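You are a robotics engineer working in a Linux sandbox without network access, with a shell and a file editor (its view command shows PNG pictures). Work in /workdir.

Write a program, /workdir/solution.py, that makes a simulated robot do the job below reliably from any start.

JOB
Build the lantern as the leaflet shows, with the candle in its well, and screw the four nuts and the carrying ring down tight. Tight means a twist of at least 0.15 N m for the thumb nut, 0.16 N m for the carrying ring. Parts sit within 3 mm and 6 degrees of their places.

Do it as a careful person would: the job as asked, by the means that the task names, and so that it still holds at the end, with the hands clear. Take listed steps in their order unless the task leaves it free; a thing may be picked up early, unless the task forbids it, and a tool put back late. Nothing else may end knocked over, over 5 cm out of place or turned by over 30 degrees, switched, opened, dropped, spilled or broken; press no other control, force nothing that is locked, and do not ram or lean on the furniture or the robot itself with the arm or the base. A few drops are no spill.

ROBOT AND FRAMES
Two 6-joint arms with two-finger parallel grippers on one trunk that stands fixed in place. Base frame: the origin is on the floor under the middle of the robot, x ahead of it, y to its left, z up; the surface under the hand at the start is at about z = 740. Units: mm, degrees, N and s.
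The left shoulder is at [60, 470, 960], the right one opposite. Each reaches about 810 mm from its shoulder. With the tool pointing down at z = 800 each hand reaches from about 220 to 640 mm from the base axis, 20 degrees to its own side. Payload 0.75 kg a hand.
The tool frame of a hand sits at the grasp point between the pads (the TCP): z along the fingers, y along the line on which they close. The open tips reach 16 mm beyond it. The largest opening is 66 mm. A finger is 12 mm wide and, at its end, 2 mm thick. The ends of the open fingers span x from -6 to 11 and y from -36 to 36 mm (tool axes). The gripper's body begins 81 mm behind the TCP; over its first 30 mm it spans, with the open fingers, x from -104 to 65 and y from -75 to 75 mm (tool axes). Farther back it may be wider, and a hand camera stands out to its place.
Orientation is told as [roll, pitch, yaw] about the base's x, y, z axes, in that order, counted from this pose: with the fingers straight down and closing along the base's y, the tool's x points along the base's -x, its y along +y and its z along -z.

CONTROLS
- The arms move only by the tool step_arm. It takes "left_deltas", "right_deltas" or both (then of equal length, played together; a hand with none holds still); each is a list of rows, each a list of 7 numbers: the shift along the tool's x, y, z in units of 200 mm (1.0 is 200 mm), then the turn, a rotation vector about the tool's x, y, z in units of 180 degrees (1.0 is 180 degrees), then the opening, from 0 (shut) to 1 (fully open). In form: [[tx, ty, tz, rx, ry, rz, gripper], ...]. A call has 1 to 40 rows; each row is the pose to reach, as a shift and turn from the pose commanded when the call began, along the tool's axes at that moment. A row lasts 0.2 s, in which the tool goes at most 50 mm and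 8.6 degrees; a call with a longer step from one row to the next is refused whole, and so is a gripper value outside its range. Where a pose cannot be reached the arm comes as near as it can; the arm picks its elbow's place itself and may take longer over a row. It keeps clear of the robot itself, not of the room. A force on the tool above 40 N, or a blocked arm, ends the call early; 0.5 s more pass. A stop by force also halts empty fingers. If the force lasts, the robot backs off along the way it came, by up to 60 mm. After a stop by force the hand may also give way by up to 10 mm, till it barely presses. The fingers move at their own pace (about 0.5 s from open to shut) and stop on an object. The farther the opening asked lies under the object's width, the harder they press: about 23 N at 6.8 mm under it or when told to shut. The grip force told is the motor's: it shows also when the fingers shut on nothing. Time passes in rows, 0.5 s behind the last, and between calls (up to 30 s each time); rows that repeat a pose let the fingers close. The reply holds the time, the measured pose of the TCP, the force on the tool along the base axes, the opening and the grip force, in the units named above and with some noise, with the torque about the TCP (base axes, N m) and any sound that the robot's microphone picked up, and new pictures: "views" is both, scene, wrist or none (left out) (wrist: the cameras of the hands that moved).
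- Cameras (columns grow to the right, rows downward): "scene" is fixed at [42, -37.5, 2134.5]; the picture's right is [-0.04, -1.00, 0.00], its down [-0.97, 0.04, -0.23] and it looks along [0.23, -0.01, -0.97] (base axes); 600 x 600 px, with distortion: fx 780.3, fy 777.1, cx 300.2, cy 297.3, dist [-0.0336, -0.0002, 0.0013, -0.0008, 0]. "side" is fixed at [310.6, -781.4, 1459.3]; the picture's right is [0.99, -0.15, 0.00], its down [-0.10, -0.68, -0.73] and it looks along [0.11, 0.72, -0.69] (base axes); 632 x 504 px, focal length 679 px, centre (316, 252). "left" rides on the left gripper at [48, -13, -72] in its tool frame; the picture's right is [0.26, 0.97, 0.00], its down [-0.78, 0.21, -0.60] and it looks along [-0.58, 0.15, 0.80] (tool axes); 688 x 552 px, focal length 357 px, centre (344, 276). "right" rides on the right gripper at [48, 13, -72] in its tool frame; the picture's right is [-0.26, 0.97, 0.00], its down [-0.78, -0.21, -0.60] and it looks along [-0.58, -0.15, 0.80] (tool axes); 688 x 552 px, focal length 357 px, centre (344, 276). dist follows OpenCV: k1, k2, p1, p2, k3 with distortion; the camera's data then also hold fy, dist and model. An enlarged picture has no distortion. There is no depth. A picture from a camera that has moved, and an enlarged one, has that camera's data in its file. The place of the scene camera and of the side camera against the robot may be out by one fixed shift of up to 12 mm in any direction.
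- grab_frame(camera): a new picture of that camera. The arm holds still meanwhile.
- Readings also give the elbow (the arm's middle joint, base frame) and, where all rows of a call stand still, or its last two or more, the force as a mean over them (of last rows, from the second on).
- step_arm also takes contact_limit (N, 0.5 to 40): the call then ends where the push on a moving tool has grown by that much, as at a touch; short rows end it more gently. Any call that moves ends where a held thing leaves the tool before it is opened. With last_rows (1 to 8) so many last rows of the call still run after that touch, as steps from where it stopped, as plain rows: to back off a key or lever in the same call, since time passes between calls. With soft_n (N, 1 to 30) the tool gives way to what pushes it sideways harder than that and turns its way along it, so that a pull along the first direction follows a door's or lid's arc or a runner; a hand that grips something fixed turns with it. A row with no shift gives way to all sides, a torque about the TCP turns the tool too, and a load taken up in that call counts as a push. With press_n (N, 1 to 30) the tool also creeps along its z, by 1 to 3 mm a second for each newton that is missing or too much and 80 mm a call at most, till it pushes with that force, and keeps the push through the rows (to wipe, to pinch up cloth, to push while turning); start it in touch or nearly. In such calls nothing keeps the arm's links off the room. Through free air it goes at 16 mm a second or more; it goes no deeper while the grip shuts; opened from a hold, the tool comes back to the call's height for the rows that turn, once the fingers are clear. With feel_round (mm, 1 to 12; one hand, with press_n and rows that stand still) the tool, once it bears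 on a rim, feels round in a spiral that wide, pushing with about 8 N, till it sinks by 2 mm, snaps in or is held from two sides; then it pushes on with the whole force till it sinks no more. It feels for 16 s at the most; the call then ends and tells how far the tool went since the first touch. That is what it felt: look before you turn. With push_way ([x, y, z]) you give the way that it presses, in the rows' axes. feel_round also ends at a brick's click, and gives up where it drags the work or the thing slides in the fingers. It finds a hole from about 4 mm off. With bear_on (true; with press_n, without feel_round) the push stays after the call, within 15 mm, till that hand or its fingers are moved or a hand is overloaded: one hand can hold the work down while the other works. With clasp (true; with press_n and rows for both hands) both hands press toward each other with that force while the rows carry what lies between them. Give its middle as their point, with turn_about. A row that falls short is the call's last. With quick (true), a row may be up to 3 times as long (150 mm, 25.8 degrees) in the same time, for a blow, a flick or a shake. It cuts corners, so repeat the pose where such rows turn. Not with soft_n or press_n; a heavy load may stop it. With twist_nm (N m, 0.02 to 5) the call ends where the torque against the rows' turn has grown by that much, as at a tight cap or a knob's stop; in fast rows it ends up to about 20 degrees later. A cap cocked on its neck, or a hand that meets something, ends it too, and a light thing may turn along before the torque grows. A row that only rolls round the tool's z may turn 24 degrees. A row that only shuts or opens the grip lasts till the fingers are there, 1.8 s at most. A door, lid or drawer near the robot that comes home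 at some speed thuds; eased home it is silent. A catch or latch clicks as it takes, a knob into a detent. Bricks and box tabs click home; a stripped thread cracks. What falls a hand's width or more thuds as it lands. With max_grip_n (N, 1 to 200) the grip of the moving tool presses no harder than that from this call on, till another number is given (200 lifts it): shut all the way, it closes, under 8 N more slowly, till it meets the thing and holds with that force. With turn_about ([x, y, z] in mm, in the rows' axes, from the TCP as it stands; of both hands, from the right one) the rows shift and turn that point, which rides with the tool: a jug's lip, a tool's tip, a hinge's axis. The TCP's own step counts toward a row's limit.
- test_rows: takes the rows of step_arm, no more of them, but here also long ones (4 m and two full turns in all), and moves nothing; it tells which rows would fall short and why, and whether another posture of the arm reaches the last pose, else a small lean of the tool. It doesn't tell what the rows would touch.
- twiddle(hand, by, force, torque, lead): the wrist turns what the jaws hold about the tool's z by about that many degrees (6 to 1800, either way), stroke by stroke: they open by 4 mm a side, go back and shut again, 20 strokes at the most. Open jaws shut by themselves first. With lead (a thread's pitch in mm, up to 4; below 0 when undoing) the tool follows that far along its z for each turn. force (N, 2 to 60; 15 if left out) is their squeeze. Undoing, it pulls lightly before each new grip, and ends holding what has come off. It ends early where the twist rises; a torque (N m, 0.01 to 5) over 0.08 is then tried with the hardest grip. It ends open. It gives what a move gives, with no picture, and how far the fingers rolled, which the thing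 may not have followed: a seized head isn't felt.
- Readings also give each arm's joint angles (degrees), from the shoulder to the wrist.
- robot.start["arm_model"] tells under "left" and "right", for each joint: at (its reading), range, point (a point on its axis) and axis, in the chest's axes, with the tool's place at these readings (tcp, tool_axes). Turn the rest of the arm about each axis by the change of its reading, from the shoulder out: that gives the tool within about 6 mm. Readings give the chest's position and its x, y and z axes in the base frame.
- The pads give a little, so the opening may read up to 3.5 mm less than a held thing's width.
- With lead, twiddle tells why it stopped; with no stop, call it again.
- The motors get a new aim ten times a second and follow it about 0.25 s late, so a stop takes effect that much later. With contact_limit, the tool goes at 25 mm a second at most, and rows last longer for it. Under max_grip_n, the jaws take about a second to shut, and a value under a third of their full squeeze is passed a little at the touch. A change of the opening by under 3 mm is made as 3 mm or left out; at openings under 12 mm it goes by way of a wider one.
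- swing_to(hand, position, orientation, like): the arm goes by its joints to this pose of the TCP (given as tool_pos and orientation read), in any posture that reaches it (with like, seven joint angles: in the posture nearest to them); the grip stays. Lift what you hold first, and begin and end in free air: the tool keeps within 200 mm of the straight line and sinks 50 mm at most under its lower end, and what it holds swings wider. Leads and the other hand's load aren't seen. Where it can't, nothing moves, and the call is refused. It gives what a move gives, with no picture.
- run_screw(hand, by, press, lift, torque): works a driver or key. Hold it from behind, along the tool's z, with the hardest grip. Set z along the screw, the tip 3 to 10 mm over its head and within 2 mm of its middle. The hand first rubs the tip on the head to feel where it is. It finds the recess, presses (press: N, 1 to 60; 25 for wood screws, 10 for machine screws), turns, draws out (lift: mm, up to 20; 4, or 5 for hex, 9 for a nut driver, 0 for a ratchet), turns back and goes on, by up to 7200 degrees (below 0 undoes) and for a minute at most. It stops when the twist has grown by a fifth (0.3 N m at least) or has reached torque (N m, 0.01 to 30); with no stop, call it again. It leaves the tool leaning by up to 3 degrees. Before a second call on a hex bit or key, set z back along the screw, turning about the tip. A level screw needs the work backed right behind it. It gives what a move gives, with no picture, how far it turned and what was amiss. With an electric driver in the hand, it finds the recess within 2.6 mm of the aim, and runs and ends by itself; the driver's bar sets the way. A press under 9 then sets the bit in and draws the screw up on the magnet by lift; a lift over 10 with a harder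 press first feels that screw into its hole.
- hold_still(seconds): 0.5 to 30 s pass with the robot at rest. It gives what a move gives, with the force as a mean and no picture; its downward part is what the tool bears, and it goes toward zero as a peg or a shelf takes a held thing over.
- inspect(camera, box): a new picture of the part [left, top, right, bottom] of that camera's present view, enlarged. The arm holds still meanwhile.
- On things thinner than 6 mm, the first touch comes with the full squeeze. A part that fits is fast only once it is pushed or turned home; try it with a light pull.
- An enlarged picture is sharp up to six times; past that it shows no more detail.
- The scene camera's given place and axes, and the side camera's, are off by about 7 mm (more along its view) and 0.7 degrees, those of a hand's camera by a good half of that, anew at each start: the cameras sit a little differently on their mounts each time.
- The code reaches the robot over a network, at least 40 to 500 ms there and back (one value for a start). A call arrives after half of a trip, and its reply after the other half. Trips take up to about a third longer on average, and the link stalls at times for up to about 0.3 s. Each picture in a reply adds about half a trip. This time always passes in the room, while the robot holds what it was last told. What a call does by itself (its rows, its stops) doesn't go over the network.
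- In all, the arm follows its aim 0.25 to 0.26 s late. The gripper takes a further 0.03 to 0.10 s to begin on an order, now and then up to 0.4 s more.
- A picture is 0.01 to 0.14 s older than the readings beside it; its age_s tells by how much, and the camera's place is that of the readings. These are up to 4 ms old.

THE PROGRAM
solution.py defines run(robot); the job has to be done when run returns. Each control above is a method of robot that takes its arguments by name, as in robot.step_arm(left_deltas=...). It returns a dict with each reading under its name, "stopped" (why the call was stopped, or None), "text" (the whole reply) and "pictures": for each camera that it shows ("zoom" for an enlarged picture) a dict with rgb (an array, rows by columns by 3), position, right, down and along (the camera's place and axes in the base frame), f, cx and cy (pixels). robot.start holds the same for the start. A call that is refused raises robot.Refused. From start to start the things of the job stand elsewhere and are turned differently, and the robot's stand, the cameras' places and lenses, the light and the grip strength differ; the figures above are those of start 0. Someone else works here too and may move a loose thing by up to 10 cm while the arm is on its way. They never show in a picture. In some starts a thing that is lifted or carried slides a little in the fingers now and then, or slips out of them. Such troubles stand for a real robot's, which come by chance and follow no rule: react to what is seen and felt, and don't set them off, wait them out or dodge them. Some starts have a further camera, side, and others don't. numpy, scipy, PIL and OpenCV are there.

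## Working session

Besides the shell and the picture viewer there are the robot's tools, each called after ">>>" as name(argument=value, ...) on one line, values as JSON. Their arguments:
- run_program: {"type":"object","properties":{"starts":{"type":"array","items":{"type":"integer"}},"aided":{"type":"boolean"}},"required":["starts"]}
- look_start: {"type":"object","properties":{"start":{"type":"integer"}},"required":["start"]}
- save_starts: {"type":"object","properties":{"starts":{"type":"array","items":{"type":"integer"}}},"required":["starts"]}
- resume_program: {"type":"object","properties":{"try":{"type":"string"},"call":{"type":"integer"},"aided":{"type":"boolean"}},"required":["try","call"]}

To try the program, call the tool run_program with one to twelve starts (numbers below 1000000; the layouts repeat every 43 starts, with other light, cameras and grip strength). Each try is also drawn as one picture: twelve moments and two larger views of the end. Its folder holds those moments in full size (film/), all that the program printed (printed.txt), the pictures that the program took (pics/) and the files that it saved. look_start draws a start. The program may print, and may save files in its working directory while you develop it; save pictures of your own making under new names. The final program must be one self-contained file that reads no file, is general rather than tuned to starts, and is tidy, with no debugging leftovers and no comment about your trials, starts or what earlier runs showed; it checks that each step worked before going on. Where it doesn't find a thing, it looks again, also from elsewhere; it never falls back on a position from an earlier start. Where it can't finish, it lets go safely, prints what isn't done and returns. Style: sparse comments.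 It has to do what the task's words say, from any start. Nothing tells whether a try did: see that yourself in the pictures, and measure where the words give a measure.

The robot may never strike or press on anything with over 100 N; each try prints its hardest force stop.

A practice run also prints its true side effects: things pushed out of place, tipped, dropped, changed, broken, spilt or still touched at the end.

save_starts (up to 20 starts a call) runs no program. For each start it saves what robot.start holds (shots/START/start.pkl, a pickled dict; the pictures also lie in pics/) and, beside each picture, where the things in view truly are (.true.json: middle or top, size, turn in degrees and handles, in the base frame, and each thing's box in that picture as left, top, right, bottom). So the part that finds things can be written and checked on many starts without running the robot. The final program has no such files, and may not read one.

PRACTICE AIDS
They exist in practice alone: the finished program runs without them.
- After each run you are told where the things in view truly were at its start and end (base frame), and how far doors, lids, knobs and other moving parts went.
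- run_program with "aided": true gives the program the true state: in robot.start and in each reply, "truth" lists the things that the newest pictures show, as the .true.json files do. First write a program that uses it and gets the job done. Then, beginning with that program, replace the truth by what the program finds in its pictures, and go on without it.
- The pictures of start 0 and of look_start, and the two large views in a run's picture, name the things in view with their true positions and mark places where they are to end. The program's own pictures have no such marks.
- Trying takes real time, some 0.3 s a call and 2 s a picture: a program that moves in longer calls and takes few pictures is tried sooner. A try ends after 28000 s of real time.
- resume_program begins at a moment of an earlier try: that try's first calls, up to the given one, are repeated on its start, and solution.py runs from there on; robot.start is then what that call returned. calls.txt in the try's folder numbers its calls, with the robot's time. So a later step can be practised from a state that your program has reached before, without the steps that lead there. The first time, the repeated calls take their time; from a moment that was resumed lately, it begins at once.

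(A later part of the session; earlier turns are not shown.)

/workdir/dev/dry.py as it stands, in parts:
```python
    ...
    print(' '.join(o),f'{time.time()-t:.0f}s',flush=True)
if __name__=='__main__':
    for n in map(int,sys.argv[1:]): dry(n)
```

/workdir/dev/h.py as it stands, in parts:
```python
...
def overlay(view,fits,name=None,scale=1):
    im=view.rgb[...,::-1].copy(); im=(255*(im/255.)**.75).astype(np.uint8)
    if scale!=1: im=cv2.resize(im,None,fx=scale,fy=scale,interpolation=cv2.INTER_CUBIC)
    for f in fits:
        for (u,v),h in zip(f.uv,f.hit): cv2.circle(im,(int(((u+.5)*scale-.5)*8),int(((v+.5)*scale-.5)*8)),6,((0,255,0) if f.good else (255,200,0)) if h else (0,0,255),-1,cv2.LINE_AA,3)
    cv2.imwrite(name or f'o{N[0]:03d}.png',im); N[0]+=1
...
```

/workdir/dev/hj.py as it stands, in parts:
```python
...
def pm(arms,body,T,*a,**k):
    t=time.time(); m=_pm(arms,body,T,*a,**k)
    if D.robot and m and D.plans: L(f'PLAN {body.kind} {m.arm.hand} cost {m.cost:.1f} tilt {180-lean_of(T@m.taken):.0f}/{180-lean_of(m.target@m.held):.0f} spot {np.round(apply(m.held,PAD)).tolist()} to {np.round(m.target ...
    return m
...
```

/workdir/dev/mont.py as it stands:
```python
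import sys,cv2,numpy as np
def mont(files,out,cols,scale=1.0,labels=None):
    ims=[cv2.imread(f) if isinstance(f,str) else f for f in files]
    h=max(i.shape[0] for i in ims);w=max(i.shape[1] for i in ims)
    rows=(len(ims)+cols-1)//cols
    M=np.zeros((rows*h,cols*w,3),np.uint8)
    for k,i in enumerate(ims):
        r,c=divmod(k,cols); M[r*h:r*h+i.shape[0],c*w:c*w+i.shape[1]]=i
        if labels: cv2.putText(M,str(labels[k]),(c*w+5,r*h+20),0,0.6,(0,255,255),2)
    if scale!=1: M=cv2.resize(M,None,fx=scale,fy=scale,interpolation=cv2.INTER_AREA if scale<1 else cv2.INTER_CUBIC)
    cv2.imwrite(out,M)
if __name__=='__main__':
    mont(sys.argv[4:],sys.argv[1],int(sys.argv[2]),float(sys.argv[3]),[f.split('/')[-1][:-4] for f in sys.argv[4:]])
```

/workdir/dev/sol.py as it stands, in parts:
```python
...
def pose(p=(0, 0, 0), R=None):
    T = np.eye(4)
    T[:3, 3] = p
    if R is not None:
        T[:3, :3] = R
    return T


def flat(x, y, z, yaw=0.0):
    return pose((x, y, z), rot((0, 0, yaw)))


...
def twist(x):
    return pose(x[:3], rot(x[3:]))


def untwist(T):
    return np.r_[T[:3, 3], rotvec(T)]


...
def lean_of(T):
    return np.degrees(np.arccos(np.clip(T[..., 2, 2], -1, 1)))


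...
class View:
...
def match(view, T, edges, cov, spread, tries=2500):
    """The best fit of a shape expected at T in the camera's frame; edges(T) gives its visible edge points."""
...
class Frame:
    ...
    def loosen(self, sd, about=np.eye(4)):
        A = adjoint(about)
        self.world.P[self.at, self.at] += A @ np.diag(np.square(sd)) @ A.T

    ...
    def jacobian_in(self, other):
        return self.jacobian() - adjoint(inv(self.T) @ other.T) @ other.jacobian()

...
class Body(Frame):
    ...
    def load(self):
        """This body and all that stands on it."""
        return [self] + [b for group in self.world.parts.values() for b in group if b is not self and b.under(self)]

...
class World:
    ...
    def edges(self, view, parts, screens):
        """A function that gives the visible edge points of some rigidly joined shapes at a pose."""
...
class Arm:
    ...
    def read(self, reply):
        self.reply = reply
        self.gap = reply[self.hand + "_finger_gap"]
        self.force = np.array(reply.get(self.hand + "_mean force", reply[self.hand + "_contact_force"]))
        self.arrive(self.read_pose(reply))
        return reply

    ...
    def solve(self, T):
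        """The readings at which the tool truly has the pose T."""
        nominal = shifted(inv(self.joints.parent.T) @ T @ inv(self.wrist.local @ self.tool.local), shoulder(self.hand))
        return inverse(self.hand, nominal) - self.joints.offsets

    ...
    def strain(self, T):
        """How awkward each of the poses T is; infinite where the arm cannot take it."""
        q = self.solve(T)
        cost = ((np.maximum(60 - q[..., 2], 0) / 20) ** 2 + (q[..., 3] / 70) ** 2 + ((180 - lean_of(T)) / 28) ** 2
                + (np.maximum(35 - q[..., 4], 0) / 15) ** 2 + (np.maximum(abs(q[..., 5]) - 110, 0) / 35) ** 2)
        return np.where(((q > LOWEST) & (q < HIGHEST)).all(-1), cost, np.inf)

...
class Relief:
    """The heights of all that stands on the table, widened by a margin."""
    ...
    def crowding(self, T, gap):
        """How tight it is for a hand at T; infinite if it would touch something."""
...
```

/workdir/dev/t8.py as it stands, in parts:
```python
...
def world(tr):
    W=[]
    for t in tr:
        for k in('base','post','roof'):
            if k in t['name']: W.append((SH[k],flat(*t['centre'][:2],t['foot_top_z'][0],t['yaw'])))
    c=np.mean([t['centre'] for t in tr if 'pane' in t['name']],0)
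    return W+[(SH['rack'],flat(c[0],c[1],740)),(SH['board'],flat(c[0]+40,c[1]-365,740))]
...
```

```bash
cd /workdir; W=190 dev/lg 024_start15 | cut -c1-190; ls runs/024_start15/k*.png
```

```text
 LOOK base+:0.79/320 rack:0.98/47
381 LOOK base+:0.74/496 rack:0.99/78
381 CHECKPOINT 390 t656.5 panes
381 > install roof
381 PLAN roof right cost 1.0 tilt 12/12 camz 0.21 spot [-0,0,27] to [312,29,879]
391 LOOK board:0.88/103 roof:0.99/175 | at [471.6,-324.6,774] y1 true [469,-329,774] z740.0 y-89 t0
397 LOOK rack:0.95/20 roof:0.94/122 | miss [-1.1,4.1,28.9,-0.6,0.5,1.1] true [306,24,942] z907.0 y1 t1
397 > peek right roof roof
399 LOOK base+:0.82/85 rack:0.98/41 | at [311.8,29.9,818.5] y-89 true [311,25,819] z740.0 y90 t0
401 > enter right roof roof
406 LOOK rack:1.00/21 roof:0.94/120 | miss [-0.6,-0.1,12.4,0,-0.1,-0.7] true [311,25,925] z891.0 y0 t0
406 > lower right roof roof 
408 LOOK rack:0.89/19 roof:0.94/116 | miss [-0,0.9,0.8,0.3,-0.3,0.2] true [310,25,914] z879.0 y0 t0
408 > let_go right roof 
412 LOOK base+:0.94/16 rack:0.95/66 roof:0.93/157 | miss [0.9,1,-0.3,-0,0,0] true [310,26,913] z879.0 y0 t0
412 CHECKPOINT 413 t695.8 roof
412 > install cowl
412 PLAN cowl left cost 2.7 tilt 12/12 camz -0.21 spot [0,-0,5] to [311,30,923]
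415 LOOK rack:1.00/31 cowl:1.00/59 | at [547.2,79.6,748] y0 true [546,74,748] z740.0 y78 t0
423 LOOK base+:0.87/91 board:0.85/60 rack:1.00/73 cowl:0.95/56 | miss [-1,1.2,30.8,0.3,-0.1,-0] true [309,27,962] z953.0 y64 t0
423 > enter left cowl cowl
429 LOOK base+:0.84/83 board:0.97/64 rack:1.00/58 cowl:0.98/56 | miss [0.3,-0.6,15.4,-0.2,0.1,-0] true [310,25,946] z938.0 y64 t0
429 > lower left cowl cowl 
431 LOOK base+:0.84/80 board:0.97/69 rack:1.00/54 cowl:0.89/56 | miss [1.2,-0.5,9.8,-0.1,-0.1,-0] true [311,25,941] z933.0 y64 t0
433 LOOK base+:0.92/84 board:0.96/76 rack:0.98/43 cowl:0.89/46 | miss [0.7,-1.2,0,-0.4,-0.2,-0] true [310,24,931] z923.0 y64 t0
433 > let_go left cowl 
437 LOOK base+:0.88/131 board:0.98/124 rack:1.00/70 cowl:0.98/50 | miss [0.8,-1.2,0,-0.3,-0.3,-0] true [310,24,931] z923.0 y64 t0
437 CHECKPOINT 438 t742.4 cowl
437 > install nut
437 PLAN nut right cost 0.9 tilt 0/0 camz 0.00 spot [0,0,7] to [363,-21,893]
440 LOOK nut:0.84/55 | at [278,-285,746.5] y0 true [275,-289,746] z740.0 y137 t0
446 LOOK base+:0.98/59 board:1.00/54 nut:0.88/42 | miss [1.2,0.9,18.3,0.3,0.5,-0] true [362,-23,913] z906.0 y156 t1
446 > enter right nut nut
451 LOOK base+:1.00/41 board:1.00/50 nut:0.85/41 | miss [0.3,-0.4,4.8,0.3,0.2,-0] true [361,-26,899] z893.0 y156 t0
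451 > let_go right nut 
455 LOOK base+:0.98/65 board:1.00/70 nut:0.87/55 | miss [0.4,-0.3,4.5,0.7,-0.3,0] true [361,-26,899] z893.0 y156 t0
455 CHECKPOINT 456 t776.8 nut
455 > screw nut
458 LOOK base+:0.81/306 nut:0.80/55 | miss [-0.7,0,4.3,0.1,-0.1,0] true [361,-26,899] z893.0 y156 t0
465 LOOK base+:0.85/254 nut:0.82/56 | miss [-0.3,0.5,3.7,-0.3,-0.2,-0] true [362,-26,899] z892.0 y-167 t0
474 LOOK base+:0.84/250 nut:0.80/56 | miss [-0.2,0.7,2.7,-0.5,-0,0] true [360,-28,898] z891.0 y-124 t0
483 LOOK base+:0.90/252 nut:0.76/55 | miss [0.2,0.7,1.7,-0.3,0.6,0] true [362,-27,897] z890.0 y-79 t0
490 LOOK base+:0.87/232 nut:0.80/56 | miss [0.6,0.3,0.9,0.3,0.9,0] true [362,-27,896] z889.0 y-35 t0
498 LOOK base+:0.88/242 nut:0.80/56 | miss [0.6,-0.2,0.2,0.8,0.5,-0] true [363,-27,895] z889.0 y10 t0
506 LOOK base+:0.88/236 nut:0.77/56 | miss [0.4,-0.6,-0.9,1,-0.4,0] true [362,-27,894] z888.0 y55 t0
511 ! stopped in row 25 (right hand): the torque grew by the amount asked; the commanded pose is now the measured one
517 LOOK base+:0.88/232 nut:0.80/56 | miss [-0.7,-0.3,-1.6,-0.3,-0.8,-0] true [362,-28,893] z887.0 y143 t0
519 CHECKPOINT 519 t913.7 nut
519 > install nut
519 PLAN nut right cost 0.0 tilt 0/0 camz 0.00 spot [0,0,7] to [264,-23,893]
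520 LOOK board:0.96/23 rack:1.00/41 nut:0.81/54 | at [402.7,-125.6,746.5] y0 true [400,-130,746] z740.0 y158 t0
526 LOOK base+:0.78/269 board:0.87/23 nut:0.85/47 | miss [-0.7,1.9,23.5,-0.7,-0.5,-0] true [261,-26,918] z911.0 y173 t1
526 > enter right nut nut
530 LOOK base+:0.80/241 nut:0.81/42 | miss [0.8,0.3,4.4,-0.3,0.3,0] true [262,-28,899] z893.0 y178 t0
530 > let_go right nut 
534 LOOK base+:0.78/258 board:0.82/28 nut:0.76/55 | miss [0.7,0.3,4.1,-0.6,0.9,0] true [262,-28,899] z893.0 y178 t0
534 CHECKPOINT 535 t940.8 nut
534 > screw nut
536 LOOK base+:0.81/77 nut:0.78/55 | miss [-1.1,-0.2,4.2,-0.1,0,0] true [262,-28,899] z893.0 y178 t0
543 LOOK base+:0.81/42 nut:0.80/55 | miss [-0.9,0.6,4,-0.2,-0.1,0] true [261,-27,899] z892.0 y-138 t0
550 LOOK base+:0.84/57(s24) nut:0.78/55 | miss [-0.4,1.1,2.7,-0.6,-0,0] true [257,-25,898] z891.0 y-84 t0
559 LOOK base+:0.80/51 nut:0.88/56 | miss [0.5,1.3,1.8,-0.6,0.6,-0] true [254,-27,897] z890.0 y-28 t0
565 LOOK base+:0.91/47 nut:0.85/55 | miss [1.3,0.5,0.9,0,1.1,-0] true [255,-29,896] z889.0 y19 t0
571 LOOK base+:0.90/48 nut:0.85/55 | miss [1.4,-0.6,-0.1,1,0.8,0] true [255,-31,895] z889.0 y64 t0
577 LOOK base+:0.89/46 nut:0.87/55 | miss [0.6,-1.5,-1,1.3,-0.2,0] true [255,-33,894] z888.0 y110 t0
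581 ! stopped in row 28 (right hand): the torque grew by the amount asked; the commanded pose is now the measured one
587 LOOK base+:0.94/47 nut:0.79/56 | miss [-0.9,-1.3,-1.9,0.6,-1.2,-0] true [256,-36,893] z887.0 y164 t0
589 CHECKPOINT 589 t1064.9 nut
589 > install nut
589 PLAN nut right cost 1.4 tilt 12/12 camz -0.21 spot [-0,0,7] to [258,69,893]
591 LOOK board:1.00/22 nut:0.88/56 | at [596.1,-293.8,746.5] y0 true [592,-299,746] z740.0 y-55 t0
597 LOOK base+:0.75/130 rack:1.00/39 nut:0.90/42 | miss [1.9,-0.4,17.1,-1.6,0,0] true [256,65,912] z905.0 y-8 t2
597 > enter right nut nut
602 LOOK base+:0.83/100 rack:1.00/38 nut:0.95/42 | miss [0.5,0.1,4.6,-0.3,0.6,-0] true [254,63,899] z893.0 y-9 t0
602 > let_go right nut 
606 LOOK base+:0.78/125 rack:0.98/58 nut:0.82/56 | miss [0.2,0.2,4.7,-0.3,0.8,-0] true [254,63,899] z893.0 y-9 t0
606 CHECKPOINT 607 t1097.7 nut
606 > screw nut
609 LOOK base+:0.80/49 nut:0.70/54 | miss [0.1,1,4.6,-0.1,0.2,-0] true [254,63,899] z893.0 y-9 t0
616 LOOK base+:0.74/27 nut:0.80/55 | miss [0.8,0.6,4,-0.1,0.4,-0] true [255,64,899] z892.0 y29 t0
623 LOOK base+:0.88/32 nut:0.80/55 | miss [0.5,0,3.1,0.2,0.4,0] true [252,64,898] z891.0 y74 t0
629 LOOK base+:0.91/33 nut:0.76/55 | miss [0.3,-0.1,2.9,0.5,0.1,-0] true [253,66,897] z890.0 y118 t0
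635 LOOK base+:0.88/34 nut:0.75/55 | miss [0.1,-0.2,2,0.6,-0.3,-0] true [255,69,896] z889.0 y163 t0
644 LOOK base+:0.88/33 nut:0.78/55 | miss [-0.2,-0.2,1,0.3,-0.6,0] true [255,69,895] z889.0 y-152 t0
651 LOOK base+:0.84/32 nut:0.80/55 | miss [-0.1,-0,0.4,0.1,-0.9,0] true [255,71,894] z888.0 y-108 t0
656 ! stopped in row 25 (left hand): the torque grew by the amount asked; the commanded pose is now the measured one
662 LOOK base+:0.79/34 nut:0.73/55 | miss [-0.1,0.2,-0.3,-1,-0.1,0] true [255,72,893] z887.0 y-26 t0
664 CHECKPOINT 664 t1231.2 nut
664 > install nut
664 PLAN nut right cost 6.2 tilt 31/31 camz 0.51 spot [0,0,7] to [357,75,893]
666 LOOK board:1.00/61 nut:0.70/40 | at [650.7,-174.2,746.5] y0 true [648,-180,746] z740.0 y-85 t0
672 LOOK base+:0.79/149 board:1.00/15 rack:0.96/95 nut:0.86/36 | miss [0.6,1.7,30.2,-1.2,-1.1,-0] true [354,71,926] z919.0 y-27 t2
672 > enter right nut nut
677 LOOK base+:0.80/158 rack:0.96/72 nut:0.91/33 | miss [-0.2,0.5,3.5,0.1,0.4,0] true [356,67,899] z893.0 y-38 t0
677 > let_go right nut 
681 LOOK base+:0.78/193 board:1.00/26 rack:0.99/79 nut:0.88/40 | miss [-0.1,0.3,3.1,0.1,0.2,-0] true [356,67,899] z893.0 y-38 t0
681 CHECKPOINT 682 t1266.4 nut
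681 > screw nut
684 LOOK base+:0.79/82 rack:0.84/55 nut:0.71/55 | miss [-0.2,0.4,3.8,-0,0,-0] true [356,67,899] z893.0 y-38 t0
690 LOOK base+:0.70/50 rack:0.82/45 nut:0.75/55 | miss [0.5,0.2,4.3,-0.1,0.4,-0] true [355,68,899] z892.0 y4 t0
699 LOOK base+:0.81/59 rack:0.81/47 nut:0.80/55 | miss [0.5,-0.3,3.5,0.5,0.4,-0] true [356,68,898] z891.0 y47 t0
704 LOOK base+:0.88/60 rack:0.92/48 nut:0.78/55 | miss [0.2,-0.4,2.8,0.7,0.1,0] true [356,70,897] z890.0 y86 t0
710 LOOK base+:0.82/65 rack:0.91/47 nut:0.75/55 | miss [-0.1,-0.5,1.9,0.4,-0.4,0] true [355,71,896] z889.0 y130 t0
719 LOOK base+:0.85/62 rack:0.89/45 nut:0.76/55 | miss [-0.3,-0.2,1.2,0.1,-0.4,-0] true [357,70,895] z888.0 y174 t0
724 LOOK base+:0.87/62 rack:0.89/45 nut:0.75/55 | miss [-0.4,-0,0.4,-0.3,-0.4,0] true [357,70,894] z888.0 y-142 t0
729 ! stopped in row 25 (left hand): the torque grew by the amount asked; the commanded pose is now the measured one
735 LOOK base+:0.84/61 rack:0.89/45 nut:0.73/55 | miss [0.1,0.4,-0.4,-0.4,0.3,-0] true [359,69,893] z887.0 y-51 t0
737 CHECKPOINT 737 t1398.1 nut
737 > install ring
737 > ferry ring
737 TROUBLE there is no place to set the ring down
737 CAL left [-0.35  0.22 -0.11  0.28  0.17  1.36] wrist [ 0.82 -0.19 -1.09 -0.06 -0.03 -0.02] cam [ 2.62 -1.96  7.96 -0.11  0.2   0.06]
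737 CAL right [-0.73  0.03 -0.17  3.2  -0.4   0.87] wrist [0.99 1.05 0.29 0.05 0.06 0.  ] cam [-2.21 -0.46 -0.21 -0.02 -0.7   0.27]
runs/024_start15/k001.png
runs/024_start15/k002.png
runs/024_start15/k004.png
runs/024_start15/k005.png
runs/024_start15/k006.png
runs/024_start15/k007.png
runs/024_start15/k008.png
```

```bash
cd /workdir; python3 dev/mont.py view/a.png 3 0.7 runs/024_start15/k00*.png runs/024_start15/k01*.png 2>&1 | tail -1 || true; ls runs/024_start15/k*.png | head -3;  python3 dev/mont.py view/a.png 3 0.7 $(ls runs/024_start15/k*.png)
```

```text
AttributeError: 'NoneType' object has no attribute 'shape'
runs/024_start15/k001.png
runs/024_start15/k002.png
runs/024_start15/k004.png
```

View /workdir/view/a.png

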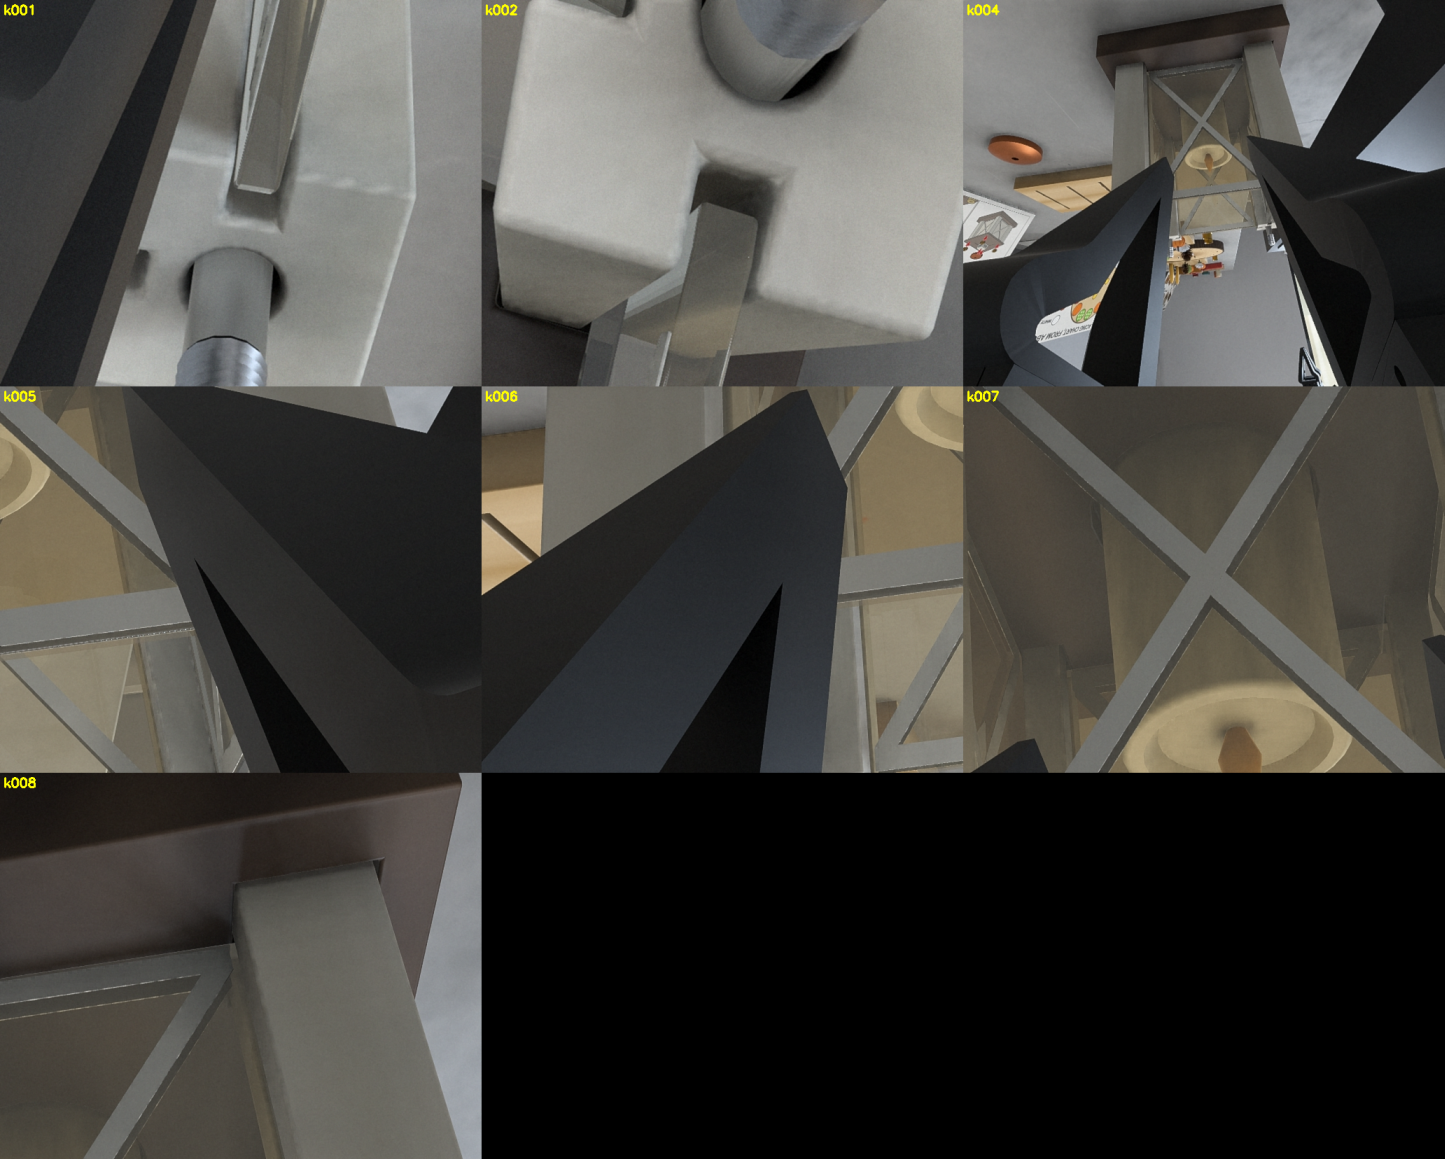

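```bash
cd /workdir; W=230 dev/lg 024_start15 500 519 -s; W=230 dev/lg 024_start15 579 588 -s;  W=230 dev/lg 024_start15 653 662 -s; cat runs/024_start15/printed.txt | tail
```

```text
#500  R 2r [-0.3,-2.4,-8.1,0.5,1,-0.8,31] -> t873.4 [367.3,-26.4,908.1] [3.3,0.8,-145.1] F[1,2.6,-1] M[0.03,-0.06,-0.02] gap 31.5 g0.1
#501  R 2r [-1.5,-2.5,0.4,0.4,-0.2,-0.2,31] -> t874.6 [364.5,-24.4,908.1] [2.9,0.7,-144.9] F[1.9,2.5,-0.5] M[-0.01,-0.04,0] gap 31.5 g0.0
#502  R 2r [0.2,2.7,1.1,-0.5,0,0,31] -> t875.7 [365,-26.3,906.1] [3.4,0.6,-144.7] F[2.8,5,-0.3] M[-0.05,0.08,0.01] gap 31.5 g0.0
#503  R 2r [0,0,0,0,0,0,0] -> t877.1 [365.6,-26.4,906.3] [3.4,0.7,-144.7] F[2.73,3.83,0.5] M[-0.12,0.12,-0.02] gap 18.5 g29.3
#504  R {'twist_nm': 0.15} 28r [0,0,0,0,0,-44,0] -> t883.4 [364.1,-27.1,905.8] [2.9,-2.1,-100.5] F[-0.1,0.3,0.4] M[-0.02,0.05,0.03] gap 18.5 g29.4
#505  R 2r [0,0,0,0,0,0,31] -> t884.8 [364.2,-26.9,906] [2.9,-2,-100.5] F[0.85,1.34,-1.21] M[-0.05,0.05,0.01] gap 31.5 g0.1
#506  R 15r [0,0,0,-0,-0,44.2,31] -> t888.7 [364.5,-26,908.9] [3.3,0.8,-144.6] F[0.7,0.8,-0.3] M[-0.05,0.02,0.04] gap 31.5 g0.1
LOOK base+:0.88/236 nut:0.77/56 | miss [0.4,-0.6,-0.9,1,-0.4,0] true [362,-27,894] z888.0 y55 t0
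#508  R 2r [-0,1.4,0.5,0.1,0,0.4,31] -> t890.5 [364.8,-26,909.1] [3.3,0.9,-144.7] F[1.6,3,-0.4] M[-0.09,0.09,-0.01] gap 31.5 g0.0
#509  R 2r [-1.5,-1.5,7.5,0.1,-0.8,0,31] -> t891.6 [364.4,-25.3,906.3] [2.8,0.9,-144.9] F[2,2,0.4] M[-0.1,0.07,-0.02] gap 31.5 g0.0
#510  R 2r [0,0,0,0,0,0,0] -> t893.0 [365.5,-26.6,906.2] [3,0.8,-145.2] F[0.11,-0.01,0.26] M[0.08,-0.12,0.01] gap 18.5 g29.1
#511  R {'twist_nm': 0.15} 28r [0,0,0,0,-0,-44,0] -> t898.7 [363.7,-26.9,905.6] [0.5,-2.9,-53.5] F[-1.3,-2,-0.1] M[0.05,-0.08,-0.19] gap 18.6 g29.2
! stopped in row 25 (right hand): the torque grew by the amount asked; the commanded pose is now the measured one
#512  R 6r [0,0,0,-0,0,4,0] -> t900.7 [363.7,-26.8,905.6] [0.5,-2.8,-54.9] F[0.1,0.2,0.5] M[0,0.01,0.16] gap 18.5 g28.7
#513  R 6r [0,0,0,-0,-0,4,0] -> t902.6 [363.6,-26.7,905.6] [0.7,-2.8,-58.5] F[-0.3,-0.8,-0.1] M[0.01,-0.07,0.23] gap 18.5 g29.7
#514  R 6r [0,0,0,-0,0,4,0] -> t904.5 [363.5,-26.3,905.6] [1,-2.7,-62.3] F[2.1,3.3,3] M[-0.03,0.05,0.25] gap 18.6 g29.3
#515  R 6r [0,0,0,0,-0,4,0] -> t906.5 [363.3,-25.8,905.5] [1.3,-2.6,-66.2] F[2.1,3,1.7] M[-0.08,0.01,0.23] gap 18.8 g29.3
#516  R 2r [0,0,0,0,0,0,31] -> t907.8 [362.6,-26.9,905.7] [1,-2.8,-68] F[-0.35,-0.85,0.34] M[-0.03,-0.02,0.02] gap 30.8 g0.1
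#517  R 14r [0,0,0,-0,0,77.1,31] -> t911.4 [363.1,-26.3,905.1] [2.8,0.6,-145.4] F[0.5,1.3,0.4] M[-0.08,-0.03,0] gap 30.8 g0.1
LOOK base+:0.88/232 nut:0.80/56 | miss [-0.7,-0.3,-1.6,-0.3,-0.8,-0] true [362,-28,893] z887.0 y143 t0
#519  R 5r [1.1,1.8,-61.3,0.3,0.3,-0.3,31] -> t913.7 [363,-25.9,956.8] [3,0,-144.8] F[-0.8,0.3,-0.5] M[0.07,-0.07,0.01] gap 30.8 g0.1
CHECKPOINT 519 t913.7 nut
> install nut
PLAN nut right cost 0.0 tilt 0/0 camz 0.00 spot [0,0,7] to [264,-23,893]
#579  R 2r [-0.4,1.7,-2.6,0.2,0.3,0.2,31] -> t1042.0 [259.3,-32.3,907.2] [3,0.4,-134.2] F[1.8,2.8,-0.9] M[-0.06,0.02,0.03] gap 31.5 g0.0
#580  R 2r [0,0,0,0,0,0,0] -> t1043.4 [259.7,-32.8,907.1] [3,0.4,-134.3] F[1.81,3.97,-0.08] M[-0.14,-0.02,-0.02] gap 18.5 g29.1
#581  R {'twist_nm': 0.15} 28r [0,0,0,0,0,-44,0] -> t1049.7 [260,-34.1,906.9] [2.1,-2.5,-77.7] F[-1.5,-1.8,-0.7] M[0.08,0,-0.16] gap 18.5 g28.8
! stopped in row 28 (right hand): the torque grew by the amount asked; the commanded pose is now the measured one
#582  R 6r [0,0,0,-0,-0,4,0] -> t1051.6 [259.9,-34,906.9] [2.2,-2.5,-78.7] F[1,0.6,0.6] M[-0.07,-0.01,0.13] gap 18.5 g28.5
#583  R 6r [0,0,0,-0,-0,4,0] -> t1053.6 [259.9,-33.6,906.8] [2.4,-2.2,-82.5] F[0.3,0.8,0.9] M[-0.09,-0.08,0.19] gap 18.5 g28.7
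#584  R 6r [0,0,0,-0,-0,4,0] -> t1055.5 [259.8,-33.3,906.8] [2.5,-1.9,-86.1] F[1.1,1.3,0.2] M[0.02,-0.08,0.25] gap 18.6 g28.9
#585  R 6r [0,0,0,0,-0,4,0] -> t1057.5 [259.3,-33.6,907.1] [2.7,-1.8,-90.4] F[1.2,1.7,-0.1] M[-0.03,0.14,0.19] gap 18.7 g28.8
#586  R 2r [0,0,0,0,0,0,31] -> t1058.8 [258.6,-33.6,906.8] [2.5,-1.9,-91.6] F[-0.03,-0.83,-0.1] M[0.05,-0.04,0] gap 30.7 g0.0
#587  R 15r [0,0,0,-0,-0,42.6,31] -> t1062.6 [259,-33.8,906.3] [3.1,0.4,-135.1] F[0.1,0.8,-1] M[-0.06,0.03,-0.02] gap 30.7 g0.0
LOOK base+:0.94/47 nut:0.79/56 | miss [-0.9,-1.3,-1.9,0.6,-1.2,-0] true [256,-36,893] z887.0 y164 t0
#653  L 2r [-1.5,-1.9,-1,-0,0.1,-0.6,31] -> t1208.1 [253.9,71.3,907.8] [-0.2,-0.2,93.8] F[0.3,-1.7,-1.8] M[-0.01,-0.07,0] gap 31.5 g0.0
#654  L 2r [2.6,-1.4,-2.5,0.3,0.5,0.4,31] -> t1209.3 [255,71.5,908.4] [-0.2,-0.2,93.7] F[-0.1,-0.1,-0.8] M[0.05,-0.01,-0.01] gap 31.5 g0.0
#655  L 2r [0,0,0,0,0,0,0] -> t1210.6 [254.8,71.3,908.6] [-0.2,-0.1,93.7] F[0.19,-0.15,-0.63] M[0.1,0.01,0.01] gap 18.5 g28.8
#656  L {'twist_nm': 0.15} 28r [0,0,0,0,0,-44,0] -> t1216.4 [254.1,70.5,908.6] [0,0.3,-179.8] F[0.6,-0.7,-0.5] M[-0.04,0.04,-0.22] gap 18.5 g28.5
! stopped in row 25 (left hand): the torque grew by the amount asked; the commanded pose is now the measured one
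#657  L 6r [0,0,0,-0,-0,4,0] -> t1218.3 [254.3,71.1,908] [-0.1,0.3,179.1] F[0.1,-1.2,-0.3] M[-0.03,0,0.12] gap 18.5 g29.0
#658  L 6r [0,0,0,-0,-0,4,0] -> t1220.3 [254.7,71.2,908] [-0.1,0.3,175.8] F[-1.5,-0.4,0.2] M[0.05,-0.03,0.23] gap 18.5 g29.1
#659  L 6r [0,0,0,0,-0,4,0] -> t1222.2 [255.2,71.3,908.2] [-0.1,0.3,172.5] F[-0.7,-0.8,-0.2] M[0.01,-0.01,0.33] gap 18.7 g29.0
#660  L 6r [0,0,0,-0,0,4,0] -> t1224.2 [255.6,71.6,908.2] [-0.2,0.2,168.4] F[0,-1.6,-0.3] M[0.04,-0.03,0.27] gap 18.8 g28.7
#661  L 2r [0,0,0,0,0,0,31] -> t1225.3 [255.7,71.6,908.2] [-0.2,0.2,166] F[-0.22,0.31,-0.29] M[-0.04,-0.01,0.02] gap 30.8 g0.1
#662  L 14r [0,0,0,-0,-0,72.2,31] -> t1228.9 [255.8,71.3,908.1] [-0.3,0,93.6] F[1,-0.9,0.3] M[0.08,0.02,-0.06] gap 30.8 g0.0
LOOK base+:0.79/34 nut:0.73/55 | miss [-0.1,0.2,-0.3,-1,-0.1,0] true [255,72,893] z887.0 y-26 t0
#737 t1398 trouble in ferry: there is no place to set the ring down
```

View /workdir/runs/024_start15/film.png

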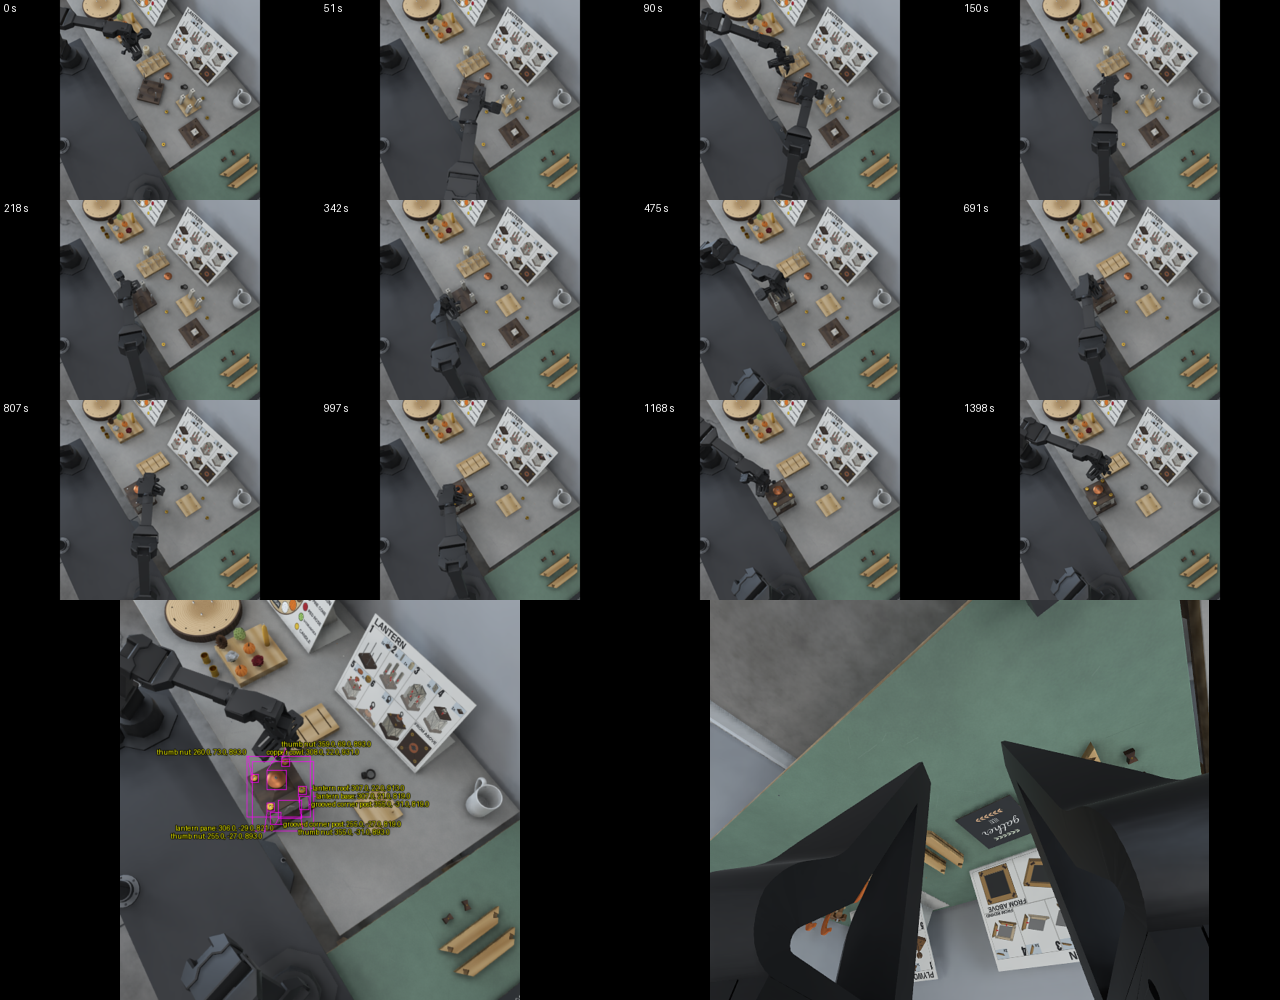

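```bash
cd /workdir; for r in 023_start0 023_start15 023_start27 022_start1; do grep -o "gap [0-9.]* g[0-9.]*" runs/$r/log.txt | awk '{g=substr($3,2)+0; if(g>15){s+=g;n++}} END{print s/n}'; done
cat > /tmp/r.py <<'EOF'
import sys; sys.path.insert(0,'/workdir/dev')
from hj import *
job=pickle.load(open('/workdir/runs/024_start15/ck737.pkl','rb'))
b=job.world.one('ring'); print(b.T, b.middle, lean_of(b.T))
rel=Relief(job.world,[b])
g=LYING_GRASPS['ring']
for arm in job.arms:
    picks=b.T@g.taken
    print(arm.hand)
    for P in picks: print(round(180-lean_of(P)), P[:3,2], arm.solve(P), arm.strain(P), rel.crowding(P,g.opening))
EOF
python3 /tmp/r.py
```

```text
22.9969
28.9929
23.052
24.9833
[[  0.36   0.24   0.9  575.15]
 [  0.93  -0.08  -0.35 -35.6 ]
 [ -0.01   0.97  -0.25 753.83]
 [  0.     0.     0.     1.  ]] [595.94 -43.64 748.15] 104.30042213999087
left
59 [-0.81  0.3  -0.51] [  40.18   84.73   11.42   25.01  138.62 -152.44] inf inf
149 [-0.47  0.19  0.86] [ 41.95 103.64  11.42 163.26 143.08 -32.9 ] inf inf
49 [-0.71  0.26 -0.65] [  40.63   82.95   11.42   19.64  131.21 -155.49] inf 0
159 [-0.33  0.14  0.94] [ 42.8  105.44  11.42 169.89 135.95 -28.88] inf inf
39 [-0.6   0.22 -0.77] [  41.21   81.37   11.42   15.16  123.47 -157.41] inf 0
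169 [-0.17  0.08  0.98] [ 43.78 107.03  11.42 175.36 128.44 -26.29] inf inf
26 [-0.42  0.15 -0.9 ] [  42.17   79.7    11.42   10.06  112.93 -158.68] inf 0
178 [ 0.04 -0.    1.  ] [  45.24  108.72   11.42 -178.47  118.22  -24.38] inf inf
14 [-0.24  0.08 -0.97] [  43.26   78.66   11.42    5.63  102.72 -158.87] inf 0
166 [ 0.24 -0.08  0.97] [  46.73  109.81   11.42 -173.19  108.32  -23.69] inf inf
2 [ 0.02 -0.02 -1.  ] [  45.02   78.22   11.42   -0.48   88.34 -157.67] inf 0
150 [ 0.48 -0.17  0.86] [  48.85  110.36   11.42 -166.17   94.41  -24.18] inf inf
149 [-0.47  0.19  0.86] [ 42.04 103.95  11.42 162.83 143.22 146.62] inf inf
59 [-0.81  0.3  -0.51] [ 40.09  85.04  11.42  25.04 138.32  27.45] inf inf
159 [-0.33  0.14  0.94] [ 42.91 105.72  11.42 169.57 136.08 150.75] inf inf
49 [-0.71  0.26 -0.65] [ 40.51  83.23  11.42  19.7  130.94  24.41] inf inf
169 [-0.17  0.08  0.98] [ 43.91 107.28  11.42 175.11 128.56 153.41] inf inf
39 [-0.6   0.22 -0.77] [ 41.07  81.61  11.42  15.25 123.23  22.48] inf inf
178 [ 0.04 -0.    1.  ] [  45.39  108.91   11.42 -178.65  118.29  155.39] inf inf
26 [-0.42  0.15 -0.9 ] [ 42.    79.88  11.42  10.18 112.75  21.18] inf 0.7
166 [ 0.24 -0.08  0.97] [  46.9   109.93   11.42 -173.32  108.34  156.12] inf inf
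14 [-0.24  0.08 -0.97] [ 43.06  78.77  11.42   5.79 102.6   20.96] inf 0
150 [ 0.48 -0.17  0.86] [  49.01  110.36   11.42 -166.26   94.32  155.67] inf inf
2 [ 0.02 -0.02 -1.  ] [44.78 78.21 11.42 -0.28 88.31 22.09] inf 0
right
59 [-0.81  0.3  -0.51] [  28.81   85.72   11.48   44.96  120.62 -120.67] inf inf
149 [-0.47  0.19  0.86] [ 32.8  106.78  11.48 142.99 132.38 -73.55] inf inf
49 [-0.71  0.26 -0.65] [  30.09   83.63   11.48   36.62  116.12 -122.55] inf 0
159 [-0.33  0.14  0.94] [ 34.94 108.46  11.48 154.33 129.59 -68.7 ] inf inf
39 [-0.6   0.22 -0.77] [  31.7    81.78   11.48   28.55  111.35 -123.6 ] inf 0
169 [-0.17  0.08  0.98] [ 37.36 109.82  11.48 165.22 126.17 -64.72] inf inf
26 [-0.42  0.15 -0.9 ] [  34.27   79.86   11.48   18.2   104.85 -123.75] inf 0
178 [ 0.04 -0.    1.  ] [  40.86  111.01   11.48 -181.24  120.97  -60.88] inf inf
14 [-0.24  0.08 -0.97] [  37.09   78.67   11.48    8.5    98.75 -122.68] inf 0
166 [ 0.24 -0.08  0.97] [  44.31  111.44   11.48 -169.25  115.59  -58.64] inf inf
2 [ 0.02 -0.02 -1.  ] [  41.36   78.18   11.48   -5.06   90.79 -119.37] inf 0
150 [ 0.48 -0.17  0.86] [  48.91  110.93   11.48 -153.83  107.84  -57.49] inf inf
149 [-0.47  0.19  0.86] [ 32.98 107.11  11.48 142.59 132.5  105.89] inf inf
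59 [-0.81  0.3  -0.51] [ 28.54  86.06  11.48  44.61 120.44  58.79] inf inf
159 [-0.33  0.14  0.94] [ 35.16 108.75  11.48 154.   129.73 110.8 ] inf inf
49 [-0.71  0.26 -0.65] [ 29.76  83.93  11.48  36.32 115.94  56.93] inf inf
169 [-0.17  0.08  0.98] [ 37.63 110.06  11.48 164.97 126.33 114.82] inf inf
39 [-0.6   0.22 -0.77] [ 31.32  82.04  11.48  28.3  111.16  55.9 ] inf inf
178 [ 0.04 -0.    1.  ] [  41.18  111.18   11.48 -181.41  121.13  118.72] inf inf
26 [-0.42  0.15 -0.9 ] [ 33.84  80.04  11.48  18.01 104.68  55.75] inf 0.7
166 [ 0.24 -0.08  0.97] [  44.64  111.54   11.48 -169.37  115.73  121.01] inf inf
14 [-0.24  0.08 -0.97] [36.62 78.78 11.48  8.37 98.58 56.83] inf 0
150 [ 0.48 -0.17  0.86] [  49.24  110.91   11.48 -153.91  107.94  122.2 ] inf inf
2 [ 0.02 -0.02 -1.  ] [40.85 78.17 11.48 -5.12 90.64 60.11] inf 0
```

```bash
cd /workdir; cat > /tmp/p.py <<'EOF'
import sys,re; sys.path.insert(0,'/workdir/dev')
from hj import *
from PIL import Image
def load(run,n,hand):
    d=json.load(open(f'/workdir/runs/{run}/pics/{n:03d}_{hand}.json')); d['rgb']=np.array(Image.open(f'/workdir/runs/{run}/pics/{n:03d}_{hand}.png').convert('RGB')); return View(d)
def cases(run):
    n=0; out=[]; ck=None; inhand=False
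    for l in open(f'/workdir/runs/{run}/log.txt'):
        if l.startswith('#'): n=int(l[1:].split()[0])
        if 'CHECKPOINT' in l: ck=int(l.split()[1])
        if 'PLAN pane' in l: w=l.split(); hand=w[2]; spot=eval(l.split('spot')[1].split('to')[0]); camz=float(w[w.index('camz')+1]); n0=n
        if 'LOOK' in l and 'pane:' in l and 'miss' in l:
            k=next(k for k in range(n+1,n+4) if os.path.exists(f'/workdir/runs/{run}/v{k:04d}.jpg') and (not out or k>out[-1][0]))
            out.append((k,ck,hand,spot,camz,l.split('true')[1].strip()))
    return out
if __name__=='__main__':
  for run in sys.argv[1:]:
    for k,ck,hand,spot,camz,tr in cases(run):
        job=pickle.load(open(f'/workdir/runs/{run}/ck{ck}.pkl','rb')); w=job.world; arm=w.arms[hand]; arm.gap=1.5
        b=w.parts['pane'][0]; b.shape=SHAPES['pane']
        held=flat(*spot,0)@pose(R=rot(-np.degrees(np.arcsin(camz))*Y*1)@TOOL_DOWN)@pose(-PAD)
        if abs(held[2,0]-camz)>.05: held=flat(*spot,0)@pose(R=rot(np.degrees(np.arcsin(camz))*Y)@TOOL_DOWN)@pose(-PAD)
        b.put(inv(held),arm.tool,np.zeros(6)); b.loosen((2,.3,2,.5,8,.5),inv(b.local)@pose(PAD))
        v=load(run,k,hand); t=time.time()
        H=b.jacobian_in(arm.camera); cov=H@w.P@H.T+FIT_NOISE
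        scr=[(inv(arm.camera.local)@pose(s*(1.5+2)*Y),FINGERS[s],0) for s in(1,-1)]
        f=match(v,inv(arm.camera.local)@b.local,w.edges(v,[(b.shape,np.eye(4))],scr),cov,cov)
        f.good=True
        if f.info is None: continue
        post=np.linalg.inv(f.info+np.linalg.inv(cov)); x=untwist(inv(pose(spot))@twist(f.x)@pose(spot))
        print(k,f'{f.share:.2f}/{f.count} s{f.surprise:.0f}',x.round(1),'sd',np.sqrt(np.diag(post)).round(2),tr,f'{time.time()-t:.1f}')
        overlay(v,[f],f'/workdir/view/p{k}.png',2)
EOF
python3 /tmp/p.py 023_start0
```

```text
Traceback (most recent call last):
  File "/tmp/p.py", line 24, in <module>
    v=load(run,k,hand); t=time.time()
  File "/tmp/p.py", line 5, in load
    d=json.load(open(f'/workdir/runs/{run}/pics/{n:03d}_{hand}.json')); d['rgb']=np.array(Image.open(f'/workdir/runs/{run}/pics/{n:03d}_{hand}.png').convert('RGB')); return View(d)
                ~~~~^^^^^^^^^^^^^^^^^^^^^^^^^^^^^^^^^^^^^^^^^^^^^^^^^
FileNotFoundError: [Errno 2] No such file or directory: '/workdir/runs/023_start0/pics/233_left.json'
```

```bash
cd /workdir; ls runs/023_start0/pics | grep -E "^2[2-6].*png" | tr '\n' ' '; ls runs/023_start0/v02[2-6]*; sed -n 225,240p runs/023_start0/calls.txt | cut -c1-150
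```

```text
221_right.png 224_right.png 226_right.png 231_right.png 235_right.png 239_left.png 240_left.png 242_left.png 249_left.png 253_left.png 255_left.png 259_left.png 261_left.png 268_left.png runs/023_start0/v0221.jpg
runs/023_start0/v0225.jpg
runs/023_start0/v0227.jpg
runs/023_start0/v0233.jpg
runs/023_start0/v0238.jpg
runs/023_start0/v0240.jpg
runs/023_start0/v0242.jpg
runs/023_start0/v0246.jpg
runs/023_start0/v0248.jpg
runs/023_start0/v0254.jpg
runs/023_start0/v0260.jpg
runs/023_start0/v0262.jpg
runs/023_start0/v0268.jpg
225 388.1 s grab_frame
226 392.7 s step_arm
227 392.9 s grab_frame
228 394.6 s step_arm
229 395.8 s step_arm
230 397.0 s step_arm
231 398.4 s step_arm
232 401.9 s step_arm
233 402.1 s grab_frame
234 403.4 s step_arm
235 404.5 s step_arm
236 408.3 s step_arm
237 409.8 s step_arm
238 409.9 s grab_frame
239 412.7 s step_arm
240 412.8 s grab_frame
```

```bash
cd /workdir; python3 - <<'EOF'
import re
s=open('/tmp/p.py').read()
s=s.replace("""def load(run,n,hand):
""","""def load(run,n,hand):
    calls=[int(l.split()[0]) for l in open(f'/workdir/runs/{run}/calls.txt') if 'grab_frame' in l or 'inspect' in l]
    pics=sorted(int(os.path.basename(p).split('_')[0]) for p in glob.glob(f'/workdir/runs/{run}/pics/*.png')); pics=[p for p in pics if p]
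    n=pics[calls.index(n)-len(calls)]
""")
open('/tmp/p.py','w').write(s)
EOF
python3 /tmp/p.py 023_start0
```

```text
233 0.83/92 s1 [-1.3  0.2 -1.1  0.1  0.1  0.1] sd [0.38 0.19 0.17 0.1  0.19 0.08] [229.0, -26.0, 946.0] z889.0 y-90 t0 0.2
238 0.89/93 s1 [-1.3  0.1 -0.9  0.   0.2  0.3] sd [0.36 0.18 0.16 0.1  0.18 0.07] [229.0, -25.0, 923.0] z865.0 y-90 t1 0.2
240 0.78/96 s1 [-1.3  0.2 -0.9 -0.   0.1  0.3] sd [1.15 0.29 0.45 0.19 0.56 0.12] [228.0, -24.0, 830.0] z773.0 y-90 t0 0.2
242 0.90/89 s1 [-1.1 -0.2  0.6  0.1 -0.2  0.3] sd [0.65 0.21 0.26 0.12 0.32 0.08] [228.0, -24.0, 821.0] z764.0 y-90 t0 0.2
246 0.48/73 s11 [-1.8 -0.7 -3.6  0.8 -7.   0.2] sd [2.81 0.44 0.83 0.22 1.49 0.2 ] [228.0, -24.0, 821.0] z764.0 y-90 t0 0.2
254 0.79/99 s5 [-1.7  0.1 -3.3 -0.5 -2.1 -0.1] sd [1.41 0.33 0.13 0.18 0.89 0.12] [278.0, -74.0, 949.0] z892.0 y180 t1 0.1
260 0.85/105 s6 [-1.6  0.3 -3.1 -0.7 -0.9  0.4] sd [1.13 0.26 0.13 0.14 0.72 0.1 ] [278.0, -76.0, 933.0] z876.0 y179 t0 0.1
262 0.80/98 s3 [-1.3  0.2 -2.6 -0.4 -2.2  0.1] sd [1.37 0.3  0.17 0.16 0.87 0.12] [281.0, -74.0, 951.0] z894.0 y180 t1 0.1
268 0.84/94 s4 [-1.6  0.2 -3.2 -0.2 -2.7 -0.1] sd [1.63 0.33 0.13 0.18 1.04 0.13] [281.0, -78.0, 935.0] z877.0 y180 t3 0.1
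270 0.83/96 s4 [-1.6  0.2 -3.2 -0.3 -2.7 -0.1] sd [1.45 0.33 0.13 0.17 0.92 0.12] [283.0, -78.0, 956.0] z898.0 y180 t3 0.1
275 0.66/108 s16 [-0.4  0.2 -2.9 -1.7 14.4  0.7] sd [0.63 0.11 0.14 0.06 0.48 0.12] [281.0, -76.0, 943.0] z875.0 y-180 t17 0.1
277 0.69/93 s6 [-0.5  0.3 -3.3 -0.8 13.5  0.2] sd [0.61 0.24 0.19 0.13 0.38 0.1 ] [294.0, -69.0, 950.0] z883.0 y-179 t17 0.1
283 0.74/96 s7 [-0.8  0.3 -3.5 -0.9 12.8  0.1] sd [0.58 0.23 0.21 0.13 0.33 0.08] [286.0, -81.0, 935.0] z868.0 y-179 t18 0.1
285 0.72/90 s3 [ 1.6  0.2 -1.2 -0.2  9.9 -0.3] sd [2.74 0.46 0.97 0.24 1.5  0.23] [284.0, -83.0, 962.0] z895.0 y-179 t18 0.1
291 0.64/80 s9 [-1.  -0.1 -6.1 -0.3 11.8 -0.6] sd [0.66 0.34 1.1  0.17 0.35 0.1 ] [289.0, -79.0, 930.0] z863.0 y-180 t17 0.1
293 0.62/86 s7 [-1.5  0.5 -4.9 -0.1 14.8  0.5] sd [2.08 0.33 0.71 0.21 1.13 0.16] [289.0, -78.0, 957.0] z890.0 y-179 t17 0.1
299 0.73/81 s4 [-0.7 -0.1 -3.7 -0.3 16.  -0.1] sd [3.13 0.6  1.01 0.31 1.63 0.25] [293.0, -74.0, 930.0] z862.0 y-178 t20 0.1
301 0.72/82 s5 [-0.8 -0.  -4.4 -0.1 15.6 -0.4] sd [3.32 0.59 1.07 0.31 1.75 0.26] [292.0, -73.0, 957.0] z889.0 y-178 t20 0.1
307 0.63/78 s8 [ 0.1 -0.1 -3.7  0.5 13.1 -1. ] sd [0.69 0.33 1.1  0.16 0.36 0.1 ] [291.0, -80.0, 931.0] z863.0 y-178 t22 0.1
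```

```bash
cd /workdir; python3 - <<'EOF'
import cv2,numpy as np
ims=[cv2.imread(f'view/p{k}.png')[0:960,520:900] for k in (233,254,277,299)]
cv2.imwrite('view/a.png',np.hstack(ims))
EOF
```

```text
(no output)
```

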